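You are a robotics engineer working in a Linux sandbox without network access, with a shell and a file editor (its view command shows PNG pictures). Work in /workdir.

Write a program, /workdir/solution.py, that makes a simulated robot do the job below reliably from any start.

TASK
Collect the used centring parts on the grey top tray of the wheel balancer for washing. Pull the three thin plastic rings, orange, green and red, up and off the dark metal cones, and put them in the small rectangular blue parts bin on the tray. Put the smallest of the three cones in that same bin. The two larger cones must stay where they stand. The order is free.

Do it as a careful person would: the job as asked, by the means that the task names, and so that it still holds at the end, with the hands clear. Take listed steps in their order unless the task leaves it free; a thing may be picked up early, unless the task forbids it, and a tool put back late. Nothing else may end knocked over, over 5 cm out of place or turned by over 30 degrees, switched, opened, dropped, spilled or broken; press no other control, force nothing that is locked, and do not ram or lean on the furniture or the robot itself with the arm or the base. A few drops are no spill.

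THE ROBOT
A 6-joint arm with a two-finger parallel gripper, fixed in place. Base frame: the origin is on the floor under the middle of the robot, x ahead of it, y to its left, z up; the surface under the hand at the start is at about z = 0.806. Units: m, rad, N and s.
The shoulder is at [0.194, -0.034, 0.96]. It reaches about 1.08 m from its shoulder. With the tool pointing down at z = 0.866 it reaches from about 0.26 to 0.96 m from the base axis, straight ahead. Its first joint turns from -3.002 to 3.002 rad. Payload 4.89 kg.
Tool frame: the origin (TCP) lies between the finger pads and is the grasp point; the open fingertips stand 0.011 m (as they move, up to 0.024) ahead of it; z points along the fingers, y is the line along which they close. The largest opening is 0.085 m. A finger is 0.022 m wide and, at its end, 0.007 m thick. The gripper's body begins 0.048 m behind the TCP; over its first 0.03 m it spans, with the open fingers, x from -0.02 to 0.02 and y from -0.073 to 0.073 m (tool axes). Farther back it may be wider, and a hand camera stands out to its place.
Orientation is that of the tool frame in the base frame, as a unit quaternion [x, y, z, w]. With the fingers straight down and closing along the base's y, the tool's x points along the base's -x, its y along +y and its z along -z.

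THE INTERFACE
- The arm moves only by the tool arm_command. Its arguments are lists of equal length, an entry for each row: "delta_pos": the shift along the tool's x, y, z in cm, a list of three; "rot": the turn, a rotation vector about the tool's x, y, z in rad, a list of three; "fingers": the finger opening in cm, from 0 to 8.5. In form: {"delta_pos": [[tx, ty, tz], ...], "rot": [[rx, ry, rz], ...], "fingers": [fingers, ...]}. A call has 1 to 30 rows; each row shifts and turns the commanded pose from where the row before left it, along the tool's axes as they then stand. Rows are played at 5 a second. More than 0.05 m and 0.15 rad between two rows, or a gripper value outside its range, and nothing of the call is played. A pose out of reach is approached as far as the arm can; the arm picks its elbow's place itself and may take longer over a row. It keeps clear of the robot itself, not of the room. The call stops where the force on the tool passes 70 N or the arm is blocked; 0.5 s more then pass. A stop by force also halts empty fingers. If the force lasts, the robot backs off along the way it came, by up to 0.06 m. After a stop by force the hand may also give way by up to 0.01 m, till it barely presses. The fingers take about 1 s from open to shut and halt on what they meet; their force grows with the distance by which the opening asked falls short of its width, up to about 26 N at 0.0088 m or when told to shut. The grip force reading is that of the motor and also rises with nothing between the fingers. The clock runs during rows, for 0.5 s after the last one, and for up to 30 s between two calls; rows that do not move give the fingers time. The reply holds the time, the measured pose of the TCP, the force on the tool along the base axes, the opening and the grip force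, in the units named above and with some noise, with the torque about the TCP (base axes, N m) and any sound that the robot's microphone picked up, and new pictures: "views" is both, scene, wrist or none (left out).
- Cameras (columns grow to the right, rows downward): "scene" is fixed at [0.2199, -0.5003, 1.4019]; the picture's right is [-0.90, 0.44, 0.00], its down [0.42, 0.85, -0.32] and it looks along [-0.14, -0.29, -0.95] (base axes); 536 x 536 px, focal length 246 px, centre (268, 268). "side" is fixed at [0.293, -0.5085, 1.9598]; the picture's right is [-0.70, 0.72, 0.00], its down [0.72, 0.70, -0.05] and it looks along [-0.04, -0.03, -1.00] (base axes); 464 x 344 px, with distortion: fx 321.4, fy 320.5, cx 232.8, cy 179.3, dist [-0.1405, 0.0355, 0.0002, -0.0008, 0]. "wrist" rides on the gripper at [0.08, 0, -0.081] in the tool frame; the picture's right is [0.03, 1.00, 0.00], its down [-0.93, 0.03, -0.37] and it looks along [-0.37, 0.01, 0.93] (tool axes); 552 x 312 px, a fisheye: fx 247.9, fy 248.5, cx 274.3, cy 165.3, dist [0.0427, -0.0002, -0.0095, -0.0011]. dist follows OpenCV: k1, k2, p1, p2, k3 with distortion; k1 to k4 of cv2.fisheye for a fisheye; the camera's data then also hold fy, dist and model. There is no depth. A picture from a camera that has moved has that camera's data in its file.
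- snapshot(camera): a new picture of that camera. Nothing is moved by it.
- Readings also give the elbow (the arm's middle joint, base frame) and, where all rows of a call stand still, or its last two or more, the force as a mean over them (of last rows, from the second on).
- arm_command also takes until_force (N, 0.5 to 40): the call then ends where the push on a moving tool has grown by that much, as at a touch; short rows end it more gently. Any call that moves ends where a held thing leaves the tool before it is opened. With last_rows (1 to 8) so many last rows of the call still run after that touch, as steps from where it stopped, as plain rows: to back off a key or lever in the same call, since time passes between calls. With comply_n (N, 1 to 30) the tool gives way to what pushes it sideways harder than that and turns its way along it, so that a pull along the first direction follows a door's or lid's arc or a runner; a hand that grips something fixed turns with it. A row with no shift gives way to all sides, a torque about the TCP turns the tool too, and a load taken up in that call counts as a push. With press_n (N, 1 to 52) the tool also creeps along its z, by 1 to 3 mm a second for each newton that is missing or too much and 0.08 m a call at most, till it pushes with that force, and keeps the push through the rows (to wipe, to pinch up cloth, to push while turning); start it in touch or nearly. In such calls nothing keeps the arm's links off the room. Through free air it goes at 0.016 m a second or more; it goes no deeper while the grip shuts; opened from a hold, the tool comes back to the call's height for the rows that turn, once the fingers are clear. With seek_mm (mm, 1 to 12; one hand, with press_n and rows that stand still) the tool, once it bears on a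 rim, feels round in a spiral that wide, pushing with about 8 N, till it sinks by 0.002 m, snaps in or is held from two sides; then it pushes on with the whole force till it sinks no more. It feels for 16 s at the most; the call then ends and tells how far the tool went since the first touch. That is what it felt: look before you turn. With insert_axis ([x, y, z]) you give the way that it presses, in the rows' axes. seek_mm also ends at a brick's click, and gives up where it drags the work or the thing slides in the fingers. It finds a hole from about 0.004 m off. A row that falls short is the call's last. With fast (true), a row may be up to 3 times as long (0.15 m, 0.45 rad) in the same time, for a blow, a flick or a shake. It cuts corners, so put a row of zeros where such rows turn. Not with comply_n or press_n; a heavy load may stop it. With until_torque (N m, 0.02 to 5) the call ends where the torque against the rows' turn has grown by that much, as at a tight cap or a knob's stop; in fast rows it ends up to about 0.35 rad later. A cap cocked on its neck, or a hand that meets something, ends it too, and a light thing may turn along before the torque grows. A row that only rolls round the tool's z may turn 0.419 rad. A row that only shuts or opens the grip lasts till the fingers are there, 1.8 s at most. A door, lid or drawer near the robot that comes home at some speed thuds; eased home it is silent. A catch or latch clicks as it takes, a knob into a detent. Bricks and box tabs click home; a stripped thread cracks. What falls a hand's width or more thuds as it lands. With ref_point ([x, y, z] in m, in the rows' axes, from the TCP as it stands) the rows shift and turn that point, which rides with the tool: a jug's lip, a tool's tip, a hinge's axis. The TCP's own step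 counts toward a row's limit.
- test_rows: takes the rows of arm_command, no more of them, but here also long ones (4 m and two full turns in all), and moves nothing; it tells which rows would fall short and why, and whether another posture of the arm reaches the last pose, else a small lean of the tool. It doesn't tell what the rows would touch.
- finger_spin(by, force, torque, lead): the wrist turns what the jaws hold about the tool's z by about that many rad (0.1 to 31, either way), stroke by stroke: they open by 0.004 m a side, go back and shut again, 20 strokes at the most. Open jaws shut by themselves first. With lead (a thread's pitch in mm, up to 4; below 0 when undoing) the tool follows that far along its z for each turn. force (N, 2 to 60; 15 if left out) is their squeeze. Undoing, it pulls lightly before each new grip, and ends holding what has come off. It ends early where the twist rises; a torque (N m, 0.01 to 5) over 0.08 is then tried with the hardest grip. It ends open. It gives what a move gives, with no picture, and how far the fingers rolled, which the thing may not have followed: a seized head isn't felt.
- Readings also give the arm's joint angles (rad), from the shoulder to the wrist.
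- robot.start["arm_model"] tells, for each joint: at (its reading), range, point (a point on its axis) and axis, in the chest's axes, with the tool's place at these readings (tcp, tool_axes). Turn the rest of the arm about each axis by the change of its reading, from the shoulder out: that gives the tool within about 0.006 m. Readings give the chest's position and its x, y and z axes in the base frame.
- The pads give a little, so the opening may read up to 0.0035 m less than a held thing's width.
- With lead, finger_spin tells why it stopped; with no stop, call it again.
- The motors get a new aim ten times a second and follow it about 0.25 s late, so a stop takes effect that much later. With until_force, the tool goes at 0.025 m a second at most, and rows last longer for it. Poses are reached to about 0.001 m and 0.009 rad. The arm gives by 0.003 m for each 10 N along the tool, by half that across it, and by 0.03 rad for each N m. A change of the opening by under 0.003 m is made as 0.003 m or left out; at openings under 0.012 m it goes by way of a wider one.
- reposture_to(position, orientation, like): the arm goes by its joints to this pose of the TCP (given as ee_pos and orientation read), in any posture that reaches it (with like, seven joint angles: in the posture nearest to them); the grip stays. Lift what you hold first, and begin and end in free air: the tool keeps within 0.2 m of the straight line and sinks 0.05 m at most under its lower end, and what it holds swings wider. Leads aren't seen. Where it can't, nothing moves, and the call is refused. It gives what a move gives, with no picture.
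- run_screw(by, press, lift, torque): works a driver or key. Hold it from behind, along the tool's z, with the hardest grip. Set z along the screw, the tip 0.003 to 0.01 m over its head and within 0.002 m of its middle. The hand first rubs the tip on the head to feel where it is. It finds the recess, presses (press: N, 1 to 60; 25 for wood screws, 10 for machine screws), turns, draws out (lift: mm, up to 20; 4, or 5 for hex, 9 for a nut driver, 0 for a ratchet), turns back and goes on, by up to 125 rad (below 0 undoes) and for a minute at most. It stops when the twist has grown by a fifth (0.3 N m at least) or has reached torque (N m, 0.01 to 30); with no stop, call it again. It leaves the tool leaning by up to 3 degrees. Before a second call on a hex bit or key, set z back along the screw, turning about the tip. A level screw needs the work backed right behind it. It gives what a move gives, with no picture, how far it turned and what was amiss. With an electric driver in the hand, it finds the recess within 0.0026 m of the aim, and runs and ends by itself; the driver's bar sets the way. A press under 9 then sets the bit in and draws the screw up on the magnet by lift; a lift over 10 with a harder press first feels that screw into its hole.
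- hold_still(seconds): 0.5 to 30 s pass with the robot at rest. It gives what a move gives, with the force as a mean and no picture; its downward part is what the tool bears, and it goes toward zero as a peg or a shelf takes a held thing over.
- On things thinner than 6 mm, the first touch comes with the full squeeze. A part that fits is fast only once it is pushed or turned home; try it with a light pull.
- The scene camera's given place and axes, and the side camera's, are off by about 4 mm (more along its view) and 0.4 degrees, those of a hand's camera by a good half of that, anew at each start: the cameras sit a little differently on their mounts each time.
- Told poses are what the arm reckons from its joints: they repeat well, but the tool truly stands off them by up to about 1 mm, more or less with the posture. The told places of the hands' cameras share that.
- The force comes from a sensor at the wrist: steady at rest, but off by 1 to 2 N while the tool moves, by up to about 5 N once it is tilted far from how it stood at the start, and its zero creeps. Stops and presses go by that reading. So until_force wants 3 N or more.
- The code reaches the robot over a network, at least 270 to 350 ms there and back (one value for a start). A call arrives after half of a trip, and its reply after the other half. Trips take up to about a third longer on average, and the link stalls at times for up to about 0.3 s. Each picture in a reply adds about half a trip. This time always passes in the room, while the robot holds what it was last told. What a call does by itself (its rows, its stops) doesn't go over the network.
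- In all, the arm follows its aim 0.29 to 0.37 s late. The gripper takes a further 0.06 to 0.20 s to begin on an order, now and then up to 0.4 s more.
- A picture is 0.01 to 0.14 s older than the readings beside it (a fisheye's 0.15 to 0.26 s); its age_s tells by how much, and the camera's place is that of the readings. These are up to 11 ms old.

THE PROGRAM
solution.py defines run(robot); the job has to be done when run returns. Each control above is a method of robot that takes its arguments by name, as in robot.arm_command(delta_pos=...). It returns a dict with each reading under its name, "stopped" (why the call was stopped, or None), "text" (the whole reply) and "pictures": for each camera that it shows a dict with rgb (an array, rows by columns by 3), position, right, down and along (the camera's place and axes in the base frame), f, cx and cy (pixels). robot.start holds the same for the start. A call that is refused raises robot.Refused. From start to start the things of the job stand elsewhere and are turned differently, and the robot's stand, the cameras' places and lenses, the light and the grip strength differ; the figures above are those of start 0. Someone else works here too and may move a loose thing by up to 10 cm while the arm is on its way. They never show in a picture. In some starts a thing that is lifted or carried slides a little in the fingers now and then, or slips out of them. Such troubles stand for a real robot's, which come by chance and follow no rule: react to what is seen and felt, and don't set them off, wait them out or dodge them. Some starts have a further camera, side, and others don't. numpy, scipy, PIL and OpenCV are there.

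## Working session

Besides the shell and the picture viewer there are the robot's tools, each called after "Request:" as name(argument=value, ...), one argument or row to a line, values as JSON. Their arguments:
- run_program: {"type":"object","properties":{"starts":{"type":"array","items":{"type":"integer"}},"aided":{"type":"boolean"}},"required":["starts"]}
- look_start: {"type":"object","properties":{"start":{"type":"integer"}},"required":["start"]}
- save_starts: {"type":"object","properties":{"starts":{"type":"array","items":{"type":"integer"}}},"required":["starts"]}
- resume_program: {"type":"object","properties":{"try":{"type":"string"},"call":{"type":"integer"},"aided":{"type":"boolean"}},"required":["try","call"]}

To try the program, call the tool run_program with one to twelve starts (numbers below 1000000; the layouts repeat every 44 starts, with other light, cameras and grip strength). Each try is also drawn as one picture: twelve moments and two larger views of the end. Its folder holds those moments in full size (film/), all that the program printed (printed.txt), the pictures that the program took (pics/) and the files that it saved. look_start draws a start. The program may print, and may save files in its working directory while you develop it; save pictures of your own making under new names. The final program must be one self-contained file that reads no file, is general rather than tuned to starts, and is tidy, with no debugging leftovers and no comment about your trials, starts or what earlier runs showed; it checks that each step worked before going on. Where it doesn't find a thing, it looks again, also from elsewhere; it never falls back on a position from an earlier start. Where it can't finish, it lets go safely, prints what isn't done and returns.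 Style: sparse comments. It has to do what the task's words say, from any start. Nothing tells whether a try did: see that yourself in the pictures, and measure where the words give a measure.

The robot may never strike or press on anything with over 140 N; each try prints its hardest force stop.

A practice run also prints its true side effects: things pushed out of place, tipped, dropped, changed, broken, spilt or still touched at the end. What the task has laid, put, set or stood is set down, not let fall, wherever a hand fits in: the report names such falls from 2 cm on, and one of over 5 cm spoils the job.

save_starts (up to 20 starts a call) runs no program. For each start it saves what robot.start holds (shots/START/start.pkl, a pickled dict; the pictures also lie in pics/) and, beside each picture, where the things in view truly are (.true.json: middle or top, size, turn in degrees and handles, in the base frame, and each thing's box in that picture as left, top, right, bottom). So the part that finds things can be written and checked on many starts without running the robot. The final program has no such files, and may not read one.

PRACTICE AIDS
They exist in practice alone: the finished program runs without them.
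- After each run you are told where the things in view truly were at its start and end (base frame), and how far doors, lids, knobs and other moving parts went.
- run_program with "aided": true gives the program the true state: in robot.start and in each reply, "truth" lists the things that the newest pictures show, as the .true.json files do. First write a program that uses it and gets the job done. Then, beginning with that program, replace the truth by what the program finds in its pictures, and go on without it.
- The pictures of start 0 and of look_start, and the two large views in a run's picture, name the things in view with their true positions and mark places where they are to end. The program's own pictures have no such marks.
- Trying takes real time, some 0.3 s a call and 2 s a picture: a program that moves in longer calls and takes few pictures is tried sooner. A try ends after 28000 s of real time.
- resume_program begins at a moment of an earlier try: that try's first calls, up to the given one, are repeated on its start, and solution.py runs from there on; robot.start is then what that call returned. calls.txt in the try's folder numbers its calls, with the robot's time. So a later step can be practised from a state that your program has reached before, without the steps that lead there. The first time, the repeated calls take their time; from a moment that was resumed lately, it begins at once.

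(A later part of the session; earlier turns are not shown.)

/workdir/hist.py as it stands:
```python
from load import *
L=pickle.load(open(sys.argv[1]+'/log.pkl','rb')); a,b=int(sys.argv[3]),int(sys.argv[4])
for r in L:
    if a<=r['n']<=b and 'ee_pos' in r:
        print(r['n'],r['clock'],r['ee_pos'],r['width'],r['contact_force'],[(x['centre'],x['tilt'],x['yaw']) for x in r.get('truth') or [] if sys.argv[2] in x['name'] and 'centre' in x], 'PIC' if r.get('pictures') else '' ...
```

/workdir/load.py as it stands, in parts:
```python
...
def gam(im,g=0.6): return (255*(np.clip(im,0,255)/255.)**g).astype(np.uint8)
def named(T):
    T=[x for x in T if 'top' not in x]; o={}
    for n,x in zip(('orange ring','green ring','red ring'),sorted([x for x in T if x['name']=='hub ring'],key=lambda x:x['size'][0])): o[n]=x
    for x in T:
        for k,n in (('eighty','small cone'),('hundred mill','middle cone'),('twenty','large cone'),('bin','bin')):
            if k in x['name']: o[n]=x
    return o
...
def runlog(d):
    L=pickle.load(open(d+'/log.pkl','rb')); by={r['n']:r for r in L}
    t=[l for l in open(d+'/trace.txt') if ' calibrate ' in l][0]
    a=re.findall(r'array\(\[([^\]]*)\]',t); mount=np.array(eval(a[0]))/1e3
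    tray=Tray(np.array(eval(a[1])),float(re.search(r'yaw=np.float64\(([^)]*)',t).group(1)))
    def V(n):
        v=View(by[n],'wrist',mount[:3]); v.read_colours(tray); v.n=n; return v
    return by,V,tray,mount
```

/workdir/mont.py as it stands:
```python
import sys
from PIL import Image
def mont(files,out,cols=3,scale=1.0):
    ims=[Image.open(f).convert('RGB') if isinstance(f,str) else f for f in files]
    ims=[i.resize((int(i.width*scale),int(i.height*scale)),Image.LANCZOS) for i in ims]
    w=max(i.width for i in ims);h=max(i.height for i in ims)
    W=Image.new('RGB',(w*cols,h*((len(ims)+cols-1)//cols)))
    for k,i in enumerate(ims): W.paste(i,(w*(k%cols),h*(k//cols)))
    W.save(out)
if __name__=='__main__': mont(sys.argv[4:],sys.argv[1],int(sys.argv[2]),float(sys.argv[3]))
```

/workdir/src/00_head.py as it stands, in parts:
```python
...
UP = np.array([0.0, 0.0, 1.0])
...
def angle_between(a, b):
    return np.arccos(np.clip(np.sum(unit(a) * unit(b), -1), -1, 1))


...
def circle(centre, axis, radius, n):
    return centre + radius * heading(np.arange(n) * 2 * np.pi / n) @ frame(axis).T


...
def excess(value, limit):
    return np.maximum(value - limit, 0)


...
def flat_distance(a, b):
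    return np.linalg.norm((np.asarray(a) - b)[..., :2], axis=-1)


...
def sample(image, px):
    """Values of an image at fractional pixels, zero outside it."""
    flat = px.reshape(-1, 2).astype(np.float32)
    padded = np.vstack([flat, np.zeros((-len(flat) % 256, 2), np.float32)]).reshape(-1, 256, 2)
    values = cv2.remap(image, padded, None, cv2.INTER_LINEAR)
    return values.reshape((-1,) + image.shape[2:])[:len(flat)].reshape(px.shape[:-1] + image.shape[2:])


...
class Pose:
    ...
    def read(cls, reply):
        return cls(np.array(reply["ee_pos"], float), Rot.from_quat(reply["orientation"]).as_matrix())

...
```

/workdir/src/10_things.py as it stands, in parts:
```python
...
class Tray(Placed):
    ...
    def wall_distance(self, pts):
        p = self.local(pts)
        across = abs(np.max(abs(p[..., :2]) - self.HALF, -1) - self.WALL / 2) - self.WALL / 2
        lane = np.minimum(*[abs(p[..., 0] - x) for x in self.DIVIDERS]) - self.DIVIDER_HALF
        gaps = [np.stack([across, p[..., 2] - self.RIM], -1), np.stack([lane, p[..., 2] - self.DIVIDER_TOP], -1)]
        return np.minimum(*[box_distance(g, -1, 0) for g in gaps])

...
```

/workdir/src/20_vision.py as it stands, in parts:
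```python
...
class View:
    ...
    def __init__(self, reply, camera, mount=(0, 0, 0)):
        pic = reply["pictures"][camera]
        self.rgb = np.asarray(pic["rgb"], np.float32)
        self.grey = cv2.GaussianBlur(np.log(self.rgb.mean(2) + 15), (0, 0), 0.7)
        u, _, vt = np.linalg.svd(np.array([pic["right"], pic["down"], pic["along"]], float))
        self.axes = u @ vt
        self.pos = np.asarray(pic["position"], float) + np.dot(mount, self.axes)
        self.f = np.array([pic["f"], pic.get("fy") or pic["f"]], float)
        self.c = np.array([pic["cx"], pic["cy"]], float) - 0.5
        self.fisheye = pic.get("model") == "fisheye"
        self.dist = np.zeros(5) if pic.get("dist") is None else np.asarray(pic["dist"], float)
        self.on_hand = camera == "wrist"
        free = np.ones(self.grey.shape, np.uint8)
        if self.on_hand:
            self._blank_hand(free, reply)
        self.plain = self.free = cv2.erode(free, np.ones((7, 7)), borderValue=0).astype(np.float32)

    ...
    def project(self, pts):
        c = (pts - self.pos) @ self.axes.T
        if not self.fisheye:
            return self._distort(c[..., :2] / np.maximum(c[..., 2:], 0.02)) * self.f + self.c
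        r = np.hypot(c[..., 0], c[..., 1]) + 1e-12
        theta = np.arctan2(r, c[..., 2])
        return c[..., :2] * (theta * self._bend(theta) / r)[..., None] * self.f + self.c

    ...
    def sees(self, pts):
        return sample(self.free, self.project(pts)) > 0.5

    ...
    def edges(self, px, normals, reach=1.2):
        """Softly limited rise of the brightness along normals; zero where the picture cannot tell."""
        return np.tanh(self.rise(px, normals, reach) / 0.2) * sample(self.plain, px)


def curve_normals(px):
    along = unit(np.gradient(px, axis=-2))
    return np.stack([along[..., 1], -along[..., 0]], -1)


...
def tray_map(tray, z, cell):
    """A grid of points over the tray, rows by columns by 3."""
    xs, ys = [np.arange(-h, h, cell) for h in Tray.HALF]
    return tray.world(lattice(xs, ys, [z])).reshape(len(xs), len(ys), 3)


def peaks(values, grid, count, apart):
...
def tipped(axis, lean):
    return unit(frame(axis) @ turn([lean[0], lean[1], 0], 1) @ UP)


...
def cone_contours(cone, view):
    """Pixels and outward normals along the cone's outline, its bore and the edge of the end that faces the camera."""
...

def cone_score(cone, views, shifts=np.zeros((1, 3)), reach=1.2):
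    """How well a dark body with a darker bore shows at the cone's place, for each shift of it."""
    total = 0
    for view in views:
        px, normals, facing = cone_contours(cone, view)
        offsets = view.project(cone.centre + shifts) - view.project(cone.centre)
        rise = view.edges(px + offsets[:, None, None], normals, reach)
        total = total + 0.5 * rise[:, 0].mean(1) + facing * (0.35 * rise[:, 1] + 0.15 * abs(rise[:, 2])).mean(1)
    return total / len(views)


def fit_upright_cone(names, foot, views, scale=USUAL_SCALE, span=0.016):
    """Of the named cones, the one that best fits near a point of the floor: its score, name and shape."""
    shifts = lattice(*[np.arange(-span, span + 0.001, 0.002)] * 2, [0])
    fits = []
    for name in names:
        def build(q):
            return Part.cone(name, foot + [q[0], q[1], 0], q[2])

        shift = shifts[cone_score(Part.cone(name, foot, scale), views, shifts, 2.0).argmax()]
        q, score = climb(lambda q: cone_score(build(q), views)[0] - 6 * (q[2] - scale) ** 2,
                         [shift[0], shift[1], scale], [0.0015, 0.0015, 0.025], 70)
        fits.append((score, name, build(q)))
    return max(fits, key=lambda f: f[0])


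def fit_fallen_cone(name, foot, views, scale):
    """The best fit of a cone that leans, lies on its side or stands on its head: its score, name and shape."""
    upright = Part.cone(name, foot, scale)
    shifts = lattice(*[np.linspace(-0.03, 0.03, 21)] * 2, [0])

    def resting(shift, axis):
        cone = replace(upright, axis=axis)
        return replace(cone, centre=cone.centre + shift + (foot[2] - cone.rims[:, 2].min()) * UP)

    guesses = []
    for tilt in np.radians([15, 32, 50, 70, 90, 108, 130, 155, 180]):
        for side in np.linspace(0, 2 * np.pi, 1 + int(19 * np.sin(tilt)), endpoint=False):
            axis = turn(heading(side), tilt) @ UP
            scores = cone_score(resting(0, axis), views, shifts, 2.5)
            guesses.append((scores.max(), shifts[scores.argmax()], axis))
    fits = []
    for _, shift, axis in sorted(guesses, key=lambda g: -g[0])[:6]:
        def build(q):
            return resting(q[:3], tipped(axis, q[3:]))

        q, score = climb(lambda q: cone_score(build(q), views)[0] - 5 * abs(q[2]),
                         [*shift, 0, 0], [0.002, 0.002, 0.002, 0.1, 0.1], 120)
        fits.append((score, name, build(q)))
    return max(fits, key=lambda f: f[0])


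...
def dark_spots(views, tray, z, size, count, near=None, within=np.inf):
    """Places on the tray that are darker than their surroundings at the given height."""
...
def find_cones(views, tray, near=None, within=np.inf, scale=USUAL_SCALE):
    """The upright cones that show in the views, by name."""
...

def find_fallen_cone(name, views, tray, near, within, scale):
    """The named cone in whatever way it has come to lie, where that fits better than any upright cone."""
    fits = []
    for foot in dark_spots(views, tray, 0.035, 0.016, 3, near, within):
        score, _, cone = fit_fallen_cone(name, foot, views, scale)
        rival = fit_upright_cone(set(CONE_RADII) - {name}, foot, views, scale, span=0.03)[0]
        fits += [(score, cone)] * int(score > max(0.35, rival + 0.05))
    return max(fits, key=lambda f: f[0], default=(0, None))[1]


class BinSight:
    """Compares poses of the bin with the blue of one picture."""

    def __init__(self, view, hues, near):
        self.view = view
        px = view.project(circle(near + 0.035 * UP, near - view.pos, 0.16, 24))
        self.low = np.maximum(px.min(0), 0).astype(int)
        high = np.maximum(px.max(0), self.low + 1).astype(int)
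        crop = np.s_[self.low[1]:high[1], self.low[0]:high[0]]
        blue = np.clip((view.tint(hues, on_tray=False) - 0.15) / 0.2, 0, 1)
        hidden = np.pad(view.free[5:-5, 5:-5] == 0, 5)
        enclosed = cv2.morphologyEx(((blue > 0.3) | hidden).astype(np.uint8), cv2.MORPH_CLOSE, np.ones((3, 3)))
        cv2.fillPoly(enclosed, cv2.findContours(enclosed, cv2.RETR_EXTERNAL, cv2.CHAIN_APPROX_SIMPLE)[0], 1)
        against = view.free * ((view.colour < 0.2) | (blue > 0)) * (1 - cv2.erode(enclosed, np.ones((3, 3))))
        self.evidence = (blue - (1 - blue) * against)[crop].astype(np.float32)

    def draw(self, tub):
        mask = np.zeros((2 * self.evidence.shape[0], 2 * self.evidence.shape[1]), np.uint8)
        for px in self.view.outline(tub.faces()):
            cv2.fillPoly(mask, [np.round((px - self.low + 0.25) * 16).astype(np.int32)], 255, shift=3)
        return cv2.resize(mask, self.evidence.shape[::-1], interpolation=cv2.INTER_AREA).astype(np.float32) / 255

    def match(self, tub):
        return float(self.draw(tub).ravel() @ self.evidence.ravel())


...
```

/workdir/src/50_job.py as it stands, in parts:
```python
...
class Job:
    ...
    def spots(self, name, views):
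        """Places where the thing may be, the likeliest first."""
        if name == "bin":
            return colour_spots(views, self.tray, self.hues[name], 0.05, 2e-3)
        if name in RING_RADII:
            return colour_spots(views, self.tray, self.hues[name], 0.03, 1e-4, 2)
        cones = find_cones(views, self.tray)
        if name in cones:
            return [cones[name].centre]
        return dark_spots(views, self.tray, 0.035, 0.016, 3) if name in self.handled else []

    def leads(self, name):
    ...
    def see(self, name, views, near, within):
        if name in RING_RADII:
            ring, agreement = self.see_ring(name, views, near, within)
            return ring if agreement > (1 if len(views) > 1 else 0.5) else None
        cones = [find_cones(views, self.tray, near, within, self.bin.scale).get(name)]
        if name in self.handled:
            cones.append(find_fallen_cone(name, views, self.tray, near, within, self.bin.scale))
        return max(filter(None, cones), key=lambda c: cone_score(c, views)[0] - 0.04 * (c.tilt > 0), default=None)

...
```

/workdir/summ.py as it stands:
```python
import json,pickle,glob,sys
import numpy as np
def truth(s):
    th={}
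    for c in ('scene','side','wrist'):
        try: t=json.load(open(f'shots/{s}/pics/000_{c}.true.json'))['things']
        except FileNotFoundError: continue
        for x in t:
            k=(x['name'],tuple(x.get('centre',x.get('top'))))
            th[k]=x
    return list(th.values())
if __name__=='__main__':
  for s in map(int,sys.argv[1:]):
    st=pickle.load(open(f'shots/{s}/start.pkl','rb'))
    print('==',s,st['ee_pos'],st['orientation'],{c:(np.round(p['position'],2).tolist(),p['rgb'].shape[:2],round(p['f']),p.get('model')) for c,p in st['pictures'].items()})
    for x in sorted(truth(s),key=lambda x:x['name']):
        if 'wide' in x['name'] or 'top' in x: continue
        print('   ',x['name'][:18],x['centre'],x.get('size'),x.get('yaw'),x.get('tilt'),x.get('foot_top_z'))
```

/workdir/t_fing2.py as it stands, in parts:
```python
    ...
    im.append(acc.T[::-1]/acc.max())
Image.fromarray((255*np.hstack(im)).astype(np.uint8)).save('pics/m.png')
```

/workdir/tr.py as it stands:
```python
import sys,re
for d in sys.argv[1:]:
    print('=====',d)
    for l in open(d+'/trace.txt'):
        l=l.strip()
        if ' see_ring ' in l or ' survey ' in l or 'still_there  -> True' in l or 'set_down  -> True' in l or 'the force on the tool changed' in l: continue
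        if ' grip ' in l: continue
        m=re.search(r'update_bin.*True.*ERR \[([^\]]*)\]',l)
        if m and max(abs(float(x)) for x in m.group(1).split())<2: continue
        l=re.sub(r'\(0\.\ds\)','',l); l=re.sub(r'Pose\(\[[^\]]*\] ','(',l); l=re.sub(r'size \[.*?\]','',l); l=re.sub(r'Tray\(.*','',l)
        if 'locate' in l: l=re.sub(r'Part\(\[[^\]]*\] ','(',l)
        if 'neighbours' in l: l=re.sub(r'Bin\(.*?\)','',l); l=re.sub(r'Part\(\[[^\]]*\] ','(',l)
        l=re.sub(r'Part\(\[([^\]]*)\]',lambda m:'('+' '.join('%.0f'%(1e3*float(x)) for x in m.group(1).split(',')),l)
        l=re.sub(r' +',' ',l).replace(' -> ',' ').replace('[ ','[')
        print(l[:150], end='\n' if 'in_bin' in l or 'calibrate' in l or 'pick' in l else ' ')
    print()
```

```bash
cd /workdir && python3 tr.py runs/015_* | cut -c1-700
```

```text
===== runs/015_start10
#4 feel False off [0.4 -0.5 21.3]  #6 touch_floor 0.8063  #6 calibrate [] None (array([2.322, 0.335, -0.266]), 
#10 locate [small cone] [(t0 r38.7) [V9 V10]] ERR [0.4 0.4 -1. ] tilt 0  #10 neighbours [(t2 r29.7) ] tray [374.5 -716.2] 6258.8 (1.0s) #10 grasp Grasp((l8) o40 held (-0 26 18 t180 r38.7) c0.07)  #13 feel True off [0.3 0. -0.1]  #16 pick True w 0.0179 F [-0.31 -0.13 -7.43] 
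DROPPED 0 #20 locate [small cone] [(t111 r39.5) [V19 V20]] ERR [0.1 0.3 0.1] tilt 111 (4.1s) #20 neighbours [(t3 r29.9) ] tray [375.4 -716.2] 6258.6 (1.2s) #20 grasp Grasp((l21) o65 held (-0 -0 36 t90 r39.5) c3.59)  #23 feel True off [0.4 -0.6 0.9]  #26 pick True w 0.0439 F [-0.11 0.69 -7.78] 
DROPPED 1 #30 in_bin [small cone] False None 
#32 locate [small cone] [(t109 r39.5) [V31 V32]] ERR [-0.7 0.9 0.6] tilt 111 (5.5s) #32 neighbours [(t1 r29.8) ] tray [374.5 -715.2] 6258.4  #32 grasp Grasp((l40) o65 held (3 0 36 t90 r39.5) c3.85)  #33 still_there False  #33 pick False w 0.0655 F [0.05 0.96 1.07] 
#41 locate [small cone] [(t15 r39.5) [V40 V41]] ERR [278. 26.8 2.9] tilt 111 (35.4s) #41 update_bin [[V40 V41]] True Bin([0.143 -0.717 0.806] y12 s0.989) ERR [-3.1 0. ] 0.4  #41 neighbours [(t63 r36.3) ] tray [374.7 -714.9] 6258.2 (1.5s) #41 grasp Grasp((l15) o40 held (-0 26 18 t180 r39.5) c0.04)  #42 still_there False  #42 pick False w 0.0396 F [-0.09 -0.51 1.09] 
#51 locate [small cone] [(t107 r39.5) [V49 V51]] ERR [232.9 17.6 0.4] tilt 111 (35.0s) #51 neighbours [(t63 r37.5) ] tray [375.3 -714.9] 6260.9 (1.0s) #51 grasp Grasp((l45) o65 held (0 -27 18 t20 r39.5) c2.27)  #52 still_there False  #52 pick False w 0.0655 F [-1.01 0.39 1.98] 
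#56 locate [small cone] [(t40 r39.5) [V54 V56]] ERR [-16. -5. 13.1] tilt 111 (19.9s) #56 neighbours [] tray [375.6 -714.2] 6258.6  #56 grasp Grasp((l37) o65 held (0 0 40 t90 r39.5) c4.47)  #58 still_there False  #58 pick False w 0.0655 F [0.5 0.6 -0.1] 
#82 locate [small cone] [(t81 r39.5) [V81 V82]] ERR [-53.3 250.5 11.5] tilt 111 (73.9s) #82 neighbours [(t2 r29.8) ] tray [375.4 -714.7] 6261.9  #82 grasp Grasp((l36) o65 held (3 0 40 t90 r39.5) c3.95)  #83 still_there False  #83 pick False w 0.0655 F [-0.41 0.23 -0.46] 
#87 locate [small cone] [(t69 r39.5) [V85 V87]] ERR [-55.7 272.9 15.4] tilt 111 (16.5s) #87 neighbours [(t2 r29.7) ] tray [375.1 -714.8] 6263.7  #87 grasp Grasp((l61) o65 held (3 0 40 t90 r39.5) c4.59)  #88 still_there False  #88 pick False w 0.0655 F [-0.36 0.99 -0.67] 
#92 locate [small cone] [(t71 r39.5) [V90 V92]] ERR [-52.9 270.1 14.4] tilt 111 (12.2s) #92 neighbours [(t3 r29.8) ] tray [375. -715.3] 6262.9  #92 grasp Grasp((l48) o65 held (3 0 48 t90 r39.5) c6.02)  #93 still_there False  #93 pick False w 0.0655 F [0.53 0.85 -0.88] 
#96 locate [small cone] [(t13 r39.5) [V95 V96]] ERR [-14.6 289.5 0.3] tilt 111 (7.4s) #96 neighbours [(t1 r29.6) ] tray [375.1 -716.1] 6260.0  #96 grasp Grasp((l12) o40 held (0 -26 22 t180 r39.5) c1.24)  #97 still_there False  #97 pick False w 0.0396 F [0.01 0.35 -0.38] 
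#102 locate [small cone] [(t71 r39.5) [V98 V102]] ERR [-58.6 250.1 15. ] tilt 111 (19.9s) #102 neighbours [(t0 r29.9) ] tray [374.6 -715.4] 6260.1  #102 grasp Grasp((l48) o65 held (3 -0 44 t90 r39.5) c6.14)  #103 still_there False  #103 pick False w 0.0655 F [0.55 1.26 -0.88] 
#117 locate [small cone] [(t72 r39.5) [V115 V117]] ERR [-55.9 252.7 19.2] tilt 111 (45.6s) #117 neighbours [(t2 r29.2) ] tray [374.4 -715.3] 6258.7  #117 grasp Grasp((l42) o65 held (-3 -0 48 t90 r39.5) c6.67)  #118 still_there False  #118 pick False w 0.0655 F [-0.57 0.78 -1.21] 
#123 locate [small cone] [(t15 r39.5) [V121 V123]] ERR [-15.4 288. -0.1] tilt 111 (6.6s) #123 neighbours [(t3 r29.6) ] tray [374.7 -715.2] 6261.5  #123 grasp Grasp((l13) o65 held (0 -26 18 t170 r39.5) c1.79)  #124 still_there False  #124 pick False w 0.0655 F [-0.11 0.3 0.3 ] 
#128 locate [small cone] [(t73 r39.5) [V127 V128]] ERR [-46.1 272.7 17.1] tilt 111 (12.0s) #128 neighbours [(t1 r29.8) ] tray [374.9 -714.8] 6261.6  #128 grasp Grasp((l47) o65 held (-3 0 36 t90 r39.5) c4.20)  #129 still_there False  #129 pick False w 0.0655 F [-0.1 1.39 -0.69] 
#133 locate [small cone] [(t73 r39.5) [V131 V133]] ERR [-55.4 255.9 14.4] tilt 111 (14.2s) #133 neighbours [(t1 r29.4) ] tray [374.9 -714.9] 6261.4  #133 grasp Grasp((l59) o65 held (3 -0 40 t90 r39.5) c5.30)  #134 still_there False  #134 pick False w 0.0655 F [-0.16 2.05 -0.05] 
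#137 locate [small cone] [(t14 r39.5) [V135 V137]] ERR [-15.5 290.3 -2.9] tilt 111 (7.2s) #137 neighbours [(t2 r29.7) ] tray [375.2 -715.2] 6262.1  #137 grasp Grasp((l12) o65 held (-0 -26 18 t170 r39.5) c2.34)  #138 still_there False  #138 pick False w 0.0655 F [0.34 0.23 -0.22] 
#154 locate [small cone] [(t12 r39.5) [V152 V154]] ERR [-15.8 287.7 0.2] tilt 111 (39.4s) #154 neighbours [(t3 r29.6) ] tray [375.1 -715.1] 6262.3  #154 grasp Grasp((l18) o40 held (0 -26 22 t180 r39.5) c2.61)  #155 still_there False  #155 pick False w 0.0396 F [0.58 0.19 0.04] 
#177 locate [small cone] [(t70 r39.5) [V175 V177]] ERR [-54.5 253.6 15. ] tilt 111 (73.2s) #177 neighbours [(t3 r29.2) ] tray [374.7 -714.9] 6261.6  #177 grasp Grasp((l46) o65 held (0 -0 48 t90 r39.5) c5.23)  #178 still_there False  #178 pick False w 0.0655 F [-0.52 0.91 -0.65] 

===== runs/015_start2
#4 feel False off [0.4 0.2 26.7]  #6 touch_floor 0.8117  #6 calibrate [] None (array([0.633, -1.513, -1.491]), 
#10 locate [small cone] [(t0 r37.6) [V9 V10]] ERR [-0.4 -1.5 -0.2] tilt 0  #10 neighbours [(t0 r47.5) (t1 r32.1) ] tray [466.4 -685.9] 45.2  #10 grasp Grasp((l0) o40 held (0 -25 18 t180 r37.6) c0.00)  #13 feel True off [0.3 -0.5 -0.6]  #16 pick False w 0.0400 F [-0.1 0.5 -0.4] 
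#18 locate [small cone] [(t0 r37.8) [V17 V18]] ERR [-0.8 -0.4 -0.1] tilt 0 (4.0s) #18 neighbours [(t2 r31.9) ] tray [466.4 -686.7] 45.1  #18 grasp Grasp((l0) o40 held (0 -25 18 t180 r37.8) c0.00)  #21 feel True off [-0.7 0. 0.4]  #24 pick True w 0.0188 F [0.14 0.22 -5.63] 
DROPPED 0 #34 locate [small cone] [(t112 r38.1) [V33 V34]] ERR [1.3 0.4 -1. ] tilt 111 (28.4s) #34 neighbours [(t4 r31.8) ] tray [467.3 -686.2] 42.3  #34 grasp Grasp((l60) o40 held (0 26 18 t0 r38.1) c0.75)  #37 feel True off [-0.4 -0. 0. ]  #40 pick True w 0.0220 F [-0.68 -0.17 -2.32] 
DROPPED 1 #68 locate [small cone] [(t106 r38.1) [V67 V68]] ERR [2. -1.4 2.6] tilt 111 (83.9s) #68 update_bin [[V67 V68]] True Bin([0.186 -0.924 0.812] y-9 s0.953) ERR [-3.2 -1.4] -0.7  #68 neighbours [(t2 r31.6) ] tray [466.6 -686.7] 45.8  #68 grasp Grasp((l16) o65 held (-0 -0 35 t90 r38.1) c3.55)  #71 feel True off [0.2 0. 0.4]  #74 pick True w 0.0436 F [0.86 0.25 -6.06] 
DROPPED 2 #78 locate [small cone] [(t0 r38.0) [V77 V78]] ERR [-142.8 -17.9 -104.9] tilt 111 (4.0s) #78 neighbours [(t4 r31.8) ] tray [466.7 -686.6] 46.6  #78 grasp Grasp((l0) o40 held (-0 25 18 t180 r38.0) c0.00)  #81 feel True off [-0.2 -0.3 -0.1]  #84 pick True w 0.0188 F [0.23 -0.22 -5.94] 
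DROPPED 3 #87 update_bin [[V87]] True Bin([0.172 -0.992 0.812] y-8 s0.953) ERR [-16.7 -68.6] 0.5  #89 update_bin [[V89]] True Bin([0.175 -0.99 0.812] y-8 s0.953) ERR [-14.4 -66.6] 0.4  #89 in_bin [small cone] False None 
#92 locate [small cone] [(t124 r38.1) [V91 V92]] ERR [-1.3 -299.6 -94.3] tilt 111 (8.3s) #92 update_bin [[V91 V92]] True Bin([0.171 -0.988 0.812] y-7 s0.953) ERR [-17.7 -65.1] 0.8  #92 neighbours [(t0 r47.1) (t56 r38.5) ] tray [468.1 -687.5] 43.3 (1.1s) #92 grasp Grasp((l49) o40 held (0 26 18 t0 r38.1) c0.55)  #95 feel False off [16. 3.1 14.3]  #96 pick False w 0.0408 F [-2.3 0.4 3. ] 
#100 locate [small cone] [(t111 r38.1) [V99 V100]] ERR [-22.4 -301. -97.7] tilt 111 (3.7s) #100 update_bin [[V99 V100]] True Bin([0.173 -0.989 0.812] y-8 s0.953) ERR [-16.1 -65.8] 0.2  #100 neighbours [(t0 r47.4) (t56 r38.8) ] tray [467.9 -686.5] 41.8 (1.0s) #100 grasp Grasp((l21) o65 held (0 -0 35 t90 r38.1) c3.59)  #103 feel True off [-0.3 -0.2 0.3]  #106 pick True w 0.0428 F [-1.7 -0.44 -4.46] 
#106 release Release((l24) fall 11)  #107 view_with_load V107 (0 -0 35 t90 r38.1) w 0.0428 ERR [-124.1 -441.7 4.1] tilt 111  #107 update_bin [[V107]] True Bin([0.174 -0.989 0.812] y-8 s0.953) ERR [-14.6 -66.4] -0.4  #107 release Release((l24) fall 11)  #109 feel False off [-0.3 -0. 7.4]  #111 set_down None  #112 update_bin [[V112]] True Bin([0.172 -0.99 0.812] y-8 s0.953) ERR [-17. -66.9] 0.1  #112 in_bin [small cone] True (-6 3 24 t0 r38.1)ERR [-133.7 -437.7 -101.9] tilt 111 

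===== runs/015_start32
#4 feel False off [0.6 -0.3 31.9]  #6 touch_floor 0.8169  #6 calibrate [] None (array([-0.135, 0.701, -1.882]), 
#10 locate [small cone] [(t0 r37.2) [V9 V10]] ERR [-0.4 0.2 -0.2] tilt 0  #10 neighbours [(t4 r29.0) ] tray [461. -642.9] 35.6  #10 grasp Grasp((l0) o40 held (0 -25 18 t180 r37.2) c0.00)  #13 feel True off [-0.4 -0.4 0.2]  #16 pick True w 0.0183 F [0.32 -0.78 -5.07] 
DROPPED 0 #22 locate [small cone] [(t0 r37.2) [V21 V22]] ERR [-0.9 0.1 -0.2] tilt 0 (5.4s) #22 neighbours [] tray [461. -643.1] 35.3  #22 grasp Grasp((l0) o40 held (0 -25 18 t180 r37.2) c0.00)  #25 feel True off [-0.2 0.3 -0.4]  #28 pick True w 0.0181 F [0.02 -0.09 -5.36] 
DROPPED 1 #32 in_bin [small cone] False None 
#34 locate [small cone] [(t113 r37.0) [V33 V34]] ERR [-1. -0.6 -0.2] tilt 111 (4.1s) #34 neighbours [] tray [461.9 -645.2] 38.0  #34 grasp Grasp((l51) o40 held (0 26 18 t0 r37.0) c0.99)  #37 feel True off [0.6 -0. -0.6]  #40 pick True w 0.0220 F [-0.9 0.97 -6.47] 
DROPPED 2 #46 locate [small cone] [(t171 r37.0) [V45 V46]] ERR [-2.8 -0.6 -0. ] tilt 180 (7.2s) #46 neighbours [(t1 r35.0) ] tray [462.4 -644.9] 37.9  #46 grasp Grasp((l9) o40 held (0 -26 18 t0 r37.0) c0.01)  #49 feel True off [0.5 0.4 0.6]  #52 pick True w 0.0220 F [-0.59 -0.29 -5.83] 
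DROPPED 3 #55 update_bin [[V55]] True Bin([0.202 -0.936 0.817] y-47 s0.925) ERR [-2.6 1. ] -1.1  #56 update_bin [[V56]] True Bin([0.203 -0.938 0.817] y-46 s0.925) ERR [-2.3 -0.9] -0.0  #56 in_bin [small cone] False None 
#89 locate [small cone] [(t111 r37.0) [V88 V89]] ERR [-0.8 -0.1 1. ] tilt 111 (107.4s) #89 neighbours [] tray [461.5 -645. ] 39.2  #89 grasp Grasp((l21) o65 held (-0 0 34 t90 r37.0) c3.60)  #92 feel True off [0.4 0.1 0.6]  #95 pick True w 0.0416 F [-0.17 0.29 -5.58] 
#95 release Release((l18) fall 8)  #96 view_with_load V96 (-0 0 34 t90 r37.0) w 0.0416 ERR [0.2 0.2 0.5] tilt 108  #96 release Release((l18) fall 8)  #98 feel False off [-0.9 0.2 8.4]  #100 set_down None  #101 update_bin [[V101]] True Bin([0.202 -0.937 0.817] y-46 s0.925) ERR [-2.9 -0.4] -0.2  #101 in_bin [small cone] True (4 -18 24 t0 r37.0)ERR [-3.2 -7.4 -7.3] tilt 111 
```

```bash
cd /workdir && grep -h "STOP\|SOUND" runs/015_*/trace.txt | grep -v "force on the tool changed" | cut -c1-140; python3 - <<'E'
from load import *
ims=[]
for d,ns in (('runs/015_start2',(27,28,43,44)),('runs/015_start32',(57,58,88,101)),('runs/015_start10',(32,33,34,82))):
    by,V,tray,mount=runlog(d)
    for n in ns:
        if 'wrist' not in by[n]['pictures']: continue
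        v=V(n); im=gam(v.rgb,0.8).copy(); cv2.putText(im,d[9:]+' %d'%n,(5,20),0,0.6,(255,255,0),2)
        for p in dark_spots([v],tray,0.035,0.016,5): cv2.circle(im,tuple(v.project(p+0.035*UP).astype(int)),3,(255,0,255),-1)
        ims.append(Image.fromarray(im))
mont(ims,'pics/m.png',3,0.85)
E
```

```text
(no output)
```

View /workdir/pics/m.png

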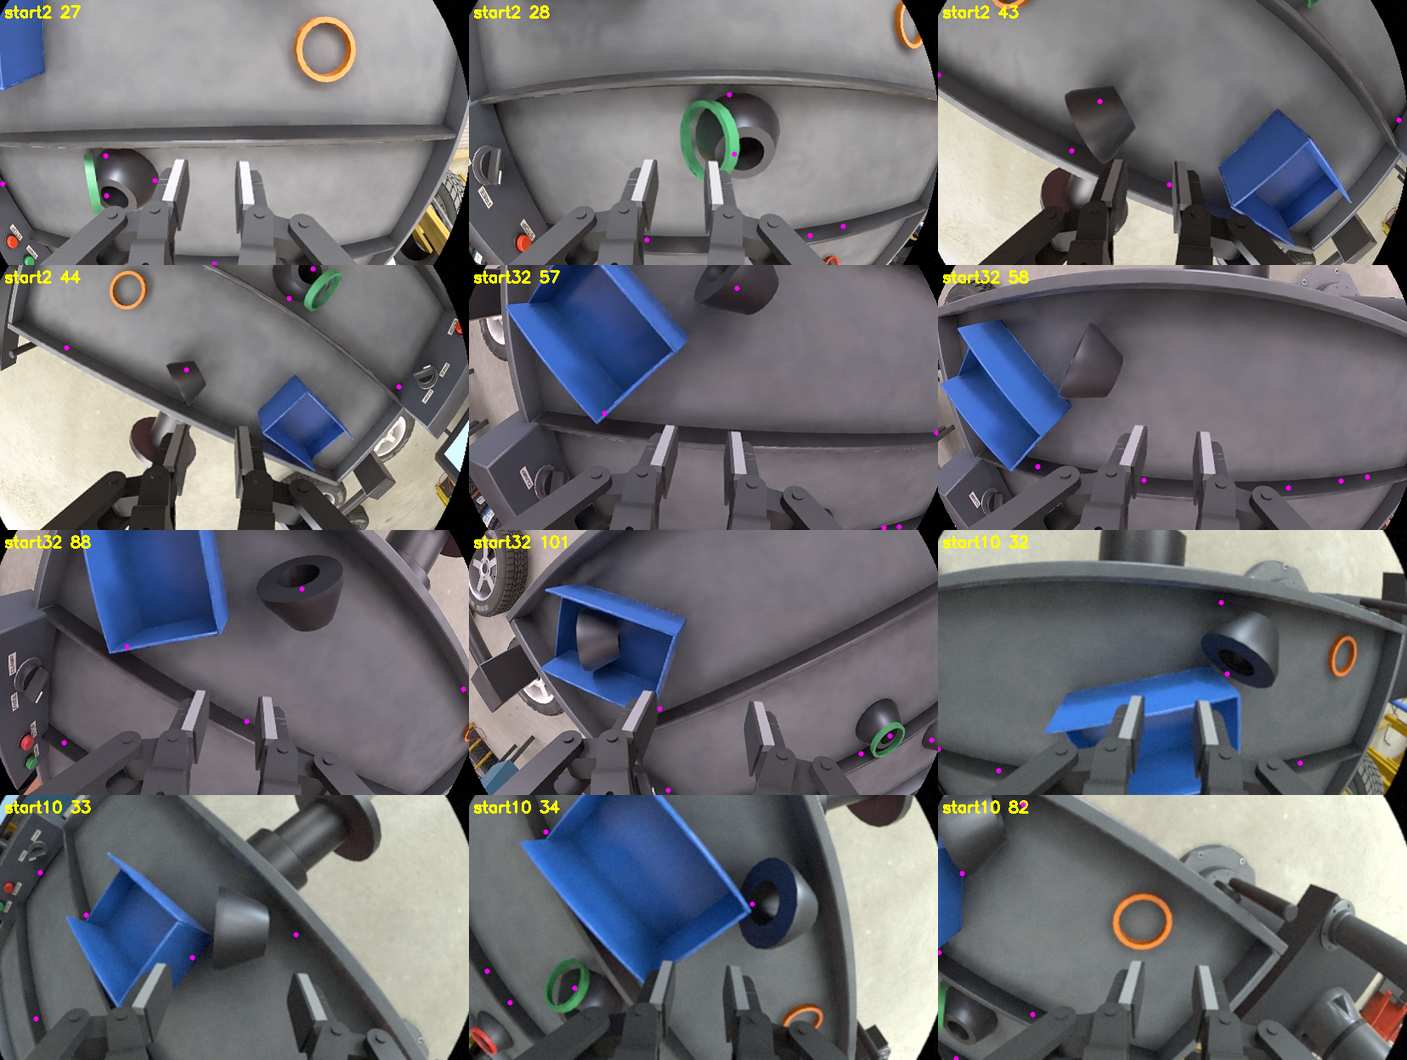

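```bash
cd /workdir && python3 - <<'E'
p='src/20_vision.py'; s=open(p).read()
old=s[s.index('def cone_score'):s.index('def fit_upright_cone')]
s=s.replace(old,'''def cone_score(cone, views, shifts=np.zeros((1, 3)), reach=1.2):
    """How well the cone shows, for each shift of it: upright it is dark with a darker bore, otherwise it may shine."""
    total = 0
    for view in views:
        px, normals, facing = cone_contours(cone, view)
        offsets = view.project(cone.centre + shifts) - view.project(cone.centre)
        rise = (view.lines if cone.tilt > 0 else view.edges)(px + offsets[:, None, None], normals, reach)
        total = total + 0.5 * rise[:, 0].mean(1) + facing * (0.35 * rise[:, 1] + 0.15 * abs(rise[:, 2])).mean(1)
    return total / len(views)


''')
s=s.replace('''def curve_normals(px):''','''def curve_normals(px):''').replace('''        return np.tanh(self.rise(px, normals, reach) / 0.2) * sample(self.plain, px)
''','''        return np.tanh(self.rise(px, normals, reach) / 0.2) * sample(self.plain, px)

    def lines(self, px, normals, reach):
        """By how much the brightness changes more across a curve than along it, whichever side is darker."""
        across, along = [np.tanh(abs(self.rise(px, n, reach)) / 0.13) for n in (normals, normals[..., ::-1] * (1, -1))]
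        return (across - along) * sample(self.free, px)
''')
old=s[s.index('def find_fallen_cone'):s.index('class BinSight')]
s=s.replace(old,'''def busy_spots(views, tray, count, near=None, within=np.inf):
    """Places on the tray with edges that belong neither to its walls nor to a coloured thing."""
    cell = 0.002
    grid = tray_map(tray, 0.03, cell)
    busy = 0
    for view in views:
        px, sight = view.project(grid), grid - view.pos
        on_rays = [grid + sight * dz / sight[..., 2:] for dz in (-0.03, -0.015, 0.005)]
        clear = np.all([tray.wall_distance(p) > 0.007 for p in on_rays], 0) & (angle_between(sight, -UP) < 1.0)
        slope = np.hypot(*np.gradient(view.grey)) * cv2.erode(view.plain * view.on_tray, np.ones((7, 7)))
        busy = busy + cv2.GaussianBlur(clear * np.tanh(excess(sample(slope, px), 0.02) / 0.04), (0, 0), 0.022 / cell)
    if near is not None:
        busy = busy * (flat_distance(grid, near) < within)
    return [p - 0.03 * UP for p, level in peaks(busy, grid, count, 0.07) if level > 0.03]


def find_fallen_cone(name, views, tray, near, within, scale):
    """The named cone in whatever way it has come to lie, apart from the other cones."""
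    others = [c for n, c in find_cones(views, tray, near, within + 0.05, scale).items() if n != name]
    fits = []
    for foot in busy_spots(views, tray, 3, near, within):
        score, cone = fit_fallen_cone(name, foot, views, scale)
        rivals = [outline_score(c, views) for c in others if flat_distance(c.centre, cone.centre) < c.wide]
        fits += [(score, cone)] * int(score > max(rivals + [0.25]))
    return max(fits, key=lambda f: f[0], default=(0, None))[1]


''')
s=s.replace('''        fits.append((score, name, build(q)))
    return max(fits, key=lambda f: f[0])


def bore_contrast''','''        fits.append((score, build(q)))
    return max(fits, key=lambda f: f[0])


def outline_score(cone, views):
    return cone_score(replace(cone, axis=tipped(cone.axis, (1e-3, 0))), views)[0]


def bore_contrast''').replace("stands on its head: its score, name and shape.","stands on its head: its score and shape.")
open(p,'w').write(s)
E
cat > t_fall.py <<'E'
from load import *
from multiprocessing import Pool
cv2.setNumThreads(1)
def go(d):
    by,V,tray,mount=runlog(d); scale=named(by[0]['truth'])['bin']['size'][1]/0.16; out=[]; prev=None
    for n,r in by.items():
        if n<9 or 'wrist' not in (r.get('pictures') or {}) or r['grip_force']>10: prev=None; continue
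        if n>100: break
        t=named(r['truth']).get('small cone'); v=V(n); near=np.array(r['ee_pos'])
        for vs in [[v]]+([[prev,v]] if prev is not None else []):
            t0=time.time(); c=find_fallen_cone('small cone',vs,tray,near,0.3,scale); dt=time.time()-t0
            vis=t is not None and all(w.sees(circle(np.array(t['centre']),UP,0.035,12)).mean()>0.8 for w in vs) and flat_distance(t['centre'],near)<0.25
            err=-1 if c is None else 999 if t is None else 1e3*np.linalg.norm(c.centre-t['centre'])
            out.append((d[9:],n,len(vs),bool(vis),round(err,1),0 if c is None else round(float(outline_score(c,vs)),2),t and t['tilt'],round(dt,1)))
        prev=v
    return out
with Pool(3) as P: R=sum(P.map(go,sys.argv[1:]),[])
for k in (1,2):
    A=[r for r in R if r[2]==k]
    good=[r for r in A if 0<=r[4]<6]
    print(k,'good',len(good),np.percentile([r[5] for r in good],[0,10,50,100]),'time',np.mean([r[7] for r in A]))
    print('  rough',[(r[0],r[1],r[4],r[5]) for r in A if 6<=r[4]<40])
    print('  false',[(r[0],r[1],r[5]) for r in A if 40<=r[4]])
    print('  missed',[(r[0],r[1],r[6]) for r in A if r[3] and r[4]<0])
E
nproc; OMP_NUM_THREADS=1 OPENBLAS_NUM_THREADS=1 python3 t_fall.py runs/015_* | sed 's/np.float64//g'
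```

```text
2
1 good 45 [0.28  0.354 0.55  0.75 ] time 2.985549132947977
  rough [('start10', 11, (20.2), 0.35), ('start10', 19, (23.6), 0.32), ('start10', 21, (9.2), 0.32), ('start10', 33, (32.7), 0.31), ('start10', 64, (17.2), 0.39), ('start10', 70, (36.5), 0.29), ('start10', 91, (37.1), 0.3), ('start2', 9, (11.1), 0.43), ('start2', 11, (10.3), 0.37), ('start2', 17, (6.6), 0.53), ('start2', 19, (9.9), 0.54), ('start2', 43, (13.7), 0.26), ('start2', 44, (16.7), 0.43), ('start2', 54, (9.2), 0.33), ('start2', 68, (16.7), 0.36), ('start2', 69, (12.3), 0.35), ('start32', 20, (26.1), 0.35), ('start32', 31, (13.4), 0.4), ('start32', 34, (13.2), 0.38), ('start32', 43, (18.8), 0.32), ('start32', 59, (10.3), 0.36)]
  false [('start10', 29, 0.27), ('start10', 31, 0.32), ('start10', 35, 0.32), ('start10', 36, 0.4), ('start10', 39, 0.32), ('start10', 40, 0.29), ('start10', 41, 0.3), ('start10', 42, 0.28), ('start10', 43, 0.28), ('start10', 44, 0.26), ('start10', 45, 0.29), ('start10', 46, 0.33), ('start10', 47, 0.28), ('start10', 48, 0.35), ('start10', 49, 0.38), ('start10', 50, 0.34), ('start10', 53, 0.32), ('start10', 63, 0.32), ('start10', 65, 0.28), ('start10', 66, 0.38), ('start10', 68, 0.26), ('start10', 69, 0.27), ('start10', 73, 0.38), ('start10', 76, 0.36), ('start10', 77, 0.26), ('start10', 78, 0.33), ('start10', 79, 0.61), ('start10', 80, 0.46), ('start10', 82, 0.29), ('start10', 83, 0.29), ('start10', 84, 0.27), ('start10', 85, 0.33), ('start10', 86, 0.29), ('start10', 87, 0.31), ('start10', 88, 0.31), ('start10', 89, 0.27), ('start10', 90, 0.38), ('start10', 92, 0.52), ('start10', 93, 0.52), ('start10', 94, 0.3), ('start10', 95, 0.32), ('start10', 96, 0.29), ('start10', 97, 0.4), ('start10', 99, 0.5), ('start2', 27, 0.31), ('start2', 28, 0.31), ('start2', 29, 0.35), ('start2',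 31, 0.34), ('start2', 45, 0.34), ('start2', 46, 0.33), ('start2', 47, 0.25), ('start2', 53, 0.28), ('start2', 55, 0.26), ('start2', 56, 0.31), ('start2', 58, 0.29), ('start2', 59, 0.34), ('start2', 62, 0.3), ('start2', 63, 0.3), ('start2', 64, 0.3), ('start2', 66, 0.31), ('start2', 77, 0.53), ('start2', 78, 0.62), ('start2', 79, 0.46), ('start2', 87, 0.28), ('start2', 90, 0.31), ('start2', 91, 0.34), ('start2', 92, 0.51), ('start2', 93, 0.36), ('start2', 99, 0.4), ('start2', 100, 0.6), ('start32', 19, 0.3), ('start32', 55, 0.33), ('start32', 60, 0.33), ('start32', 61, 0.29), ('start32', 62, 0.3), ('start32', 63, 0.33), ('start32', 64, 0.36), ('start32', 65, 0.32), ('start32', 66, 0.27), ('start32', 70, 0.31), ('start32', 72, 0.33), ('start32', 73, 0.36), ('start32', 76, 0.28), ('start32', 78, 0.32), ('start32', 79, 0.31), ('start32', 80, 0.29), ('start32', 81, 0.33), ('start32', 82, 0.3), ('start32', 84, 0.27), ('start32', 85, 0.26), ('start32', 86, 0.32), ('start32', 87, 0.31), ('start32', 90, 0.27)]
  missed [('start32', 58, 111)]
2 good 50 [0.26  0.31  0.495 0.7  ] time 5.087999999999999
  rough [('start2', 44, (16.4), 0.32), ('start2', 69, (14.3), 0.33), ('start32', 32, (14.2), 0.34), ('start32', 59, (12.4), 0.3)]
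  false [('start10', 44, 0.27), ('start10', 50, 0.28), ('start10', 66, 0.3), ('start10', 67, 0.3), ('start10', 81, 0.28), ('start10', 89, 0.25), ('start10', 93, 0.25), ('start10', 98, 0.28), ('start2', 46, 0.26), ('start2', 59, 0.26), ('start2', 78, 0.61), ('start2', 79, 0.52), ('start2', 90, 0.29), ('start2', 91, 0.27), ('start2', 93, 0.5), ('start2', 100, 0.43), ('start32', 66, 0.26), ('start32', 87, 0.26)]
  missed [('start10', 36, 111), ('start10', 54, 111)]
```

```bash
cd /workdir && python3 - <<'E'
p='src/20_vision.py'; s=open(p).read()
s=s.replace("max(rivals + [0.25])","max(rivals + [0.33 if len(views) > 1 else 0.27])")
open(p,'w').write(s)
p='src/50_job.py'; s=open(p).read()
s=s.replace('''        return dark_spots(views, self.tray, 0.035, 0.016, 3) if name in self.handled else []
''','''        unknown = busy_spots(views, self.tray, 3) if name in self.handled else []
        return [p for p in unknown if all(flat_distance(p, c.centre) > 0.04 for c in cones.values())]
''').replace("cone_score(c, views)[0] - 0.04 * (c.tilt > 0)","outline_score(c, views) - 0.05 * (c.tilt > 0)")
open(p,'w').write(s)
E
python3 hist.py runs/015_start2 eighty 11 17; cat src/*.py dev/wrap.py dev/sab.py > solution.py
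```

```text
11 38.0 [0.271, -0.58, 0.922] 0.04 [0.6, 0.8, 0.7] [([0.271, -0.604, 0.833], 0, -105.0)] PIC 
12 39.7 [0.2699, -0.5803, 0.9117] 0.04 [0.0, 0.8, 0.5] [([0.201, -0.659, 0.833], 0, -103.0)]  
13 44.5 [0.2709, -0.5808, 0.8507] 0.04 [-0.1, 0.4, 0.8] [([0.201, -0.659, 0.833], 0, -103.0)]  
14 47.0 [0.2708, -0.5808, 0.8507] 0.0 [0.0, 0.7, 0.9] [([0.201, -0.659, 0.833], 0, -103.0)]  
15 49.3 [0.2708, -0.5808, 0.8507] 0.04 [0.3, 0.4, 0.5] [([0.201, -0.659, 0.833], 0, -103.0)]  
16 51.1 [0.2706, -0.5807, 0.8911] 0.04 [-0.1, 0.5, -0.4] [([0.201, -0.659, 0.833], 0, -103.0)]  
17 53.2 [0.2754, -0.6074, 0.9435] 0.028 [0.2, 0.7, -0.2] [([0.201, -0.659, 0.833], 0, -103.0)] PIC 
```

Request:
run_program(
  starts=[10,17,23],
  aided=true,
)

```text
start 10: the program ran to its end; ended at 248 s after 73 calls; force stops 0; side effects: bin30 was pushed out of place; picture: runs/016_start10/film.png
truly, at the start (base frame, m): hub ring middle [0.308, -0.645, 0.832], turned -43.0 degrees; blue weight bin top [0.145, -0.715, 0.81], turned 13.0 degrees; hub ring middle [0.676, -0.606, 0.856], turned 30.0 degrees; hub ring middle [0.07, -0.456, 0.812], turned -77.0 degrees; blue weight bin middle [0.145, -0.715, 0.843], turned 13.0 degrees; eighty millimetre centring cone middle [0.049, -0.535, 0.829], turned -39.0 degrees; one hundred millimetre centring cone middle [0.313, -0.601, 0.829], turned -147.0 degrees; one hundred twenty millimetre centring cone middle [0.677, -0.603, 0.829], turned -71.0 degrees; wide wheel balancer distance arm middle [-0.021, -0.366, 0.809], slid to -0.0 (shut 0.0, open 0.18)
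truly, at the end (base frame, m): hub ring middle [0.308, -0.645, 0.832], turned -43.0 degrees; blue weight bin top [0.054, -0.743, 0.81], turned -3.0 degrees; hub ring middle [0.676, -0.606, 0.856], turned 30.0 degrees; hub ring middle [0.07, -0.456, 0.812], turned -77.0 degrees; blue weight bin middle [0.054, -0.743, 0.843], turned -3.0 degrees; eighty millimetre centring cone middle [0.054, -0.746, 0.832], turned 168.0 degrees; one hundred millimetre centring cone middle [0.313, -0.601, 0.829], turned -147.0 degrees; one hundred twenty millimetre centring cone middle [0.677, -0.603, 0.829], turned -71.0 degrees; wide wheel balancer shaft middle [-0.181, -0.723, 0.707], turned to -0.0 degrees (shut 0.0, open 360.0); wide wheel balancer clamp switch middle [0.3, -1.087, 0.867], turned to -0.0 degrees (shut 0.0, open 90.0); wide wheel balancer distance arm middle [-0.021, -0.366, 0.809], slid to -0.0 (shut 0.0, open 0.18)
truly, parts that move: wide wheel balancer distance arm slides from 0 (shut) to 180 (open) mm: -0 at the start, -0 to -0 on the way, -0 at the end; wide wheel balancer clamp switch turns from 0 (shut) to 90 (open) degrees: -0 at the start, -0 to -0 on the way, -0 at the end; wide wheel balancer stop button slides from 0 (shut) to 4 (open) mm: -0 at the start, -0 to -0 on the way, -0 at the end; wide wheel balancer shaft turns from 0 (shut) to 360 (open) degrees: -0 at the start, -0 to -0 on the way, -0 at the end; wide wheel balancer start button slides from 0 (shut) to 4 (open) mm: -0 at the start, -0 to -0 on the way, -0 at the end
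The three rings and the small cone are in the bin.

start 17: the program ran to its end; ended at 380 s after 109 calls; force stops 0; side effects: bin30 was pushed out of place; picture: runs/016_start17/film.png
truly, at the start (base frame, m): hub ring middle [0.344, -0.727, 0.86], turned 61.0 degrees; blue weight bin top [0.107, -0.811, 0.815], turned -157.0 degrees; hub ring middle [0.696, -0.431, 0.86], turned 97.0 degrees; hub ring middle [0.198, -0.353, 0.86], turned -166.0 degrees; blue weight bin middle [0.107, -0.811, 0.848], turned -157.0 degrees; eighty millimetre centring cone middle [0.201, -0.345, 0.833], turned 92.0 degrees; one hundred millimetre centring cone middle [0.351, -0.736, 0.833], turned -42.0 degrees; one hundred twenty millimetre centring cone middle [0.704, -0.435, 0.833], turned -13.0 degrees
truly, at the end (base frame, m): hub ring middle [0.344, -0.727, 0.86], turned 61.0 degrees; blue weight bin top [0.109, -0.666, 0.815], turned 159.0 degrees; hub ring middle [0.696, -0.431, 0.86], turned 97.0 degrees; hub ring middle [0.073, -0.372, 0.816], turned -119.0 degrees; blue weight bin middle [0.109, -0.666, 0.848], turned 159.0 degrees; eighty millimetre centring cone middle [0.109, -0.664, 0.836], turned 161.0 degrees; one hundred millimetre centring cone middle [0.351, -0.736, 0.833], turned -42.0 degrees; one hundred twenty millimetre centring cone middle [0.704, -0.435, 0.833], turned -13.0 degrees; wide wheel balancer distance arm middle [0.016, -0.325, 0.814], slid to -0.0 (shut 0.0, open 0.18); wide wheel balancer shaft middle [-0.154, -0.677, 0.711], turned to -0.0 degrees (shut 0.0, open 360.0)
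truly, parts that move: wide wheel balancer distance arm slides from 0 (shut) to 180 (open) mm: -0 at the start, -0 to -0 on the way, -0 at the end; wide wheel balancer clamp switch turns from 0 (shut) to 90 (open) degrees: -0 at the start, -0 to -0 on the way, -0 at the end; wide wheel balancer shaft turns from 0 (shut) to 360 (open) degrees: -0 at the start, -0 to -0 on the way, -0 at the end; wide wheel balancer stop button slides from 0 (shut) to 4 (open) mm: -0 at the start, -0 to -0 on the way, -0 at the end; wide wheel balancer start button slides from 0 (shut) to 4 (open) mm: -0 at the start, -0 to -0 on the way, -0 at the end
The three rings and the small cone are in the bin.

start 23: the program ran to its end; ended at 283 s after 77 calls; force stops 0; side effects: bin30 was pushed out of place; picture: runs/016_start23/film.png
truly, at the start (base frame, m): hub ring middle [0.388, -0.764, 0.807], turned -150.0 degrees; blue weight bin top [0.158, -0.754, 0.805], turned -77.0 degrees; hub ring middle [0.647, -0.396, 0.85], turned 22.0 degrees; hub ring middle [0.199, -0.536, 0.807], turned -76.0 degrees; blue weight bin middle [0.158, -0.754, 0.838], turned -77.0 degrees; eighty millimetre centring cone middle [0.222, -0.628, 0.824], turned 40.0 degrees; one hundred millimetre centring cone middle [0.359, -0.679, 0.824], turned 106.0 degrees; one hundred twenty millimetre centring cone middle [0.652, -0.393, 0.824], turned -51.0 degrees; wide wheel balancer distance arm middle [0.058, -0.312, 0.805], slid to -0.0 (shut 0.0, open 0.18)
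truly, at the end (base frame, m): hub ring middle [0.388, -0.764, 0.807], turned -150.0 degrees; blue weight bin top [0.184, -0.83, 0.805], turned -88.0 degrees; hub ring middle [0.647, -0.396, 0.85], turned 22.0 degrees; hub ring middle [0.174, -0.499, 0.807], turned -51.0 degrees; blue weight bin middle [0.184, -0.83, 0.838], turned -88.0 degrees; eighty millimetre centring cone middle [0.182, -0.829, 0.834], turned 106.0 degrees; one hundred millimetre centring cone middle [0.359, -0.679, 0.824], turned 106.0 degrees; one hundred twenty millimetre centring cone middle [0.652, -0.393, 0.824], turned -51.0 degrees; wide wheel balancer clamp switch middle [0.358, -1.043, 0.862], turned to -0.0 degrees (shut 0.0, open 90.0); wide wheel balancer shaft middle [-0.112, -0.664, 0.702], turned to -0.0 degrees (shut 0.0, open 360.0); wide wheel balancer stop button middle [0.487, -1.056, 0.882], slid to -0.0 (shut 0.0, open 0.004)
truly, parts that move: wide wheel balancer distance arm slides from 0 (shut) to 180 (open) mm: -0 at the start, -0 to -0 on the way, -0 at the end; wide wheel balancer shaft turns from 0 (shut) to 360 (open) degrees: -0 at the start, -0 to -0 on the way, -0 at the end; wide wheel balancer clamp switch turns from 0 (shut) to 90 (open) degrees: -0 at the start, -0 to -0 on the way, -0 at the end; wide wheel balancer stop button slides from 0 (shut) to 4 (open) mm: -0 at the start, -0 to -0 on the way, -0 at the end; wide wheel balancer start button slides from 0 (shut) to 4 (open) mm: -0 at the start, -0 to -0 on the way, -0 at the end
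The three rings and the small cone are in the bin.
```

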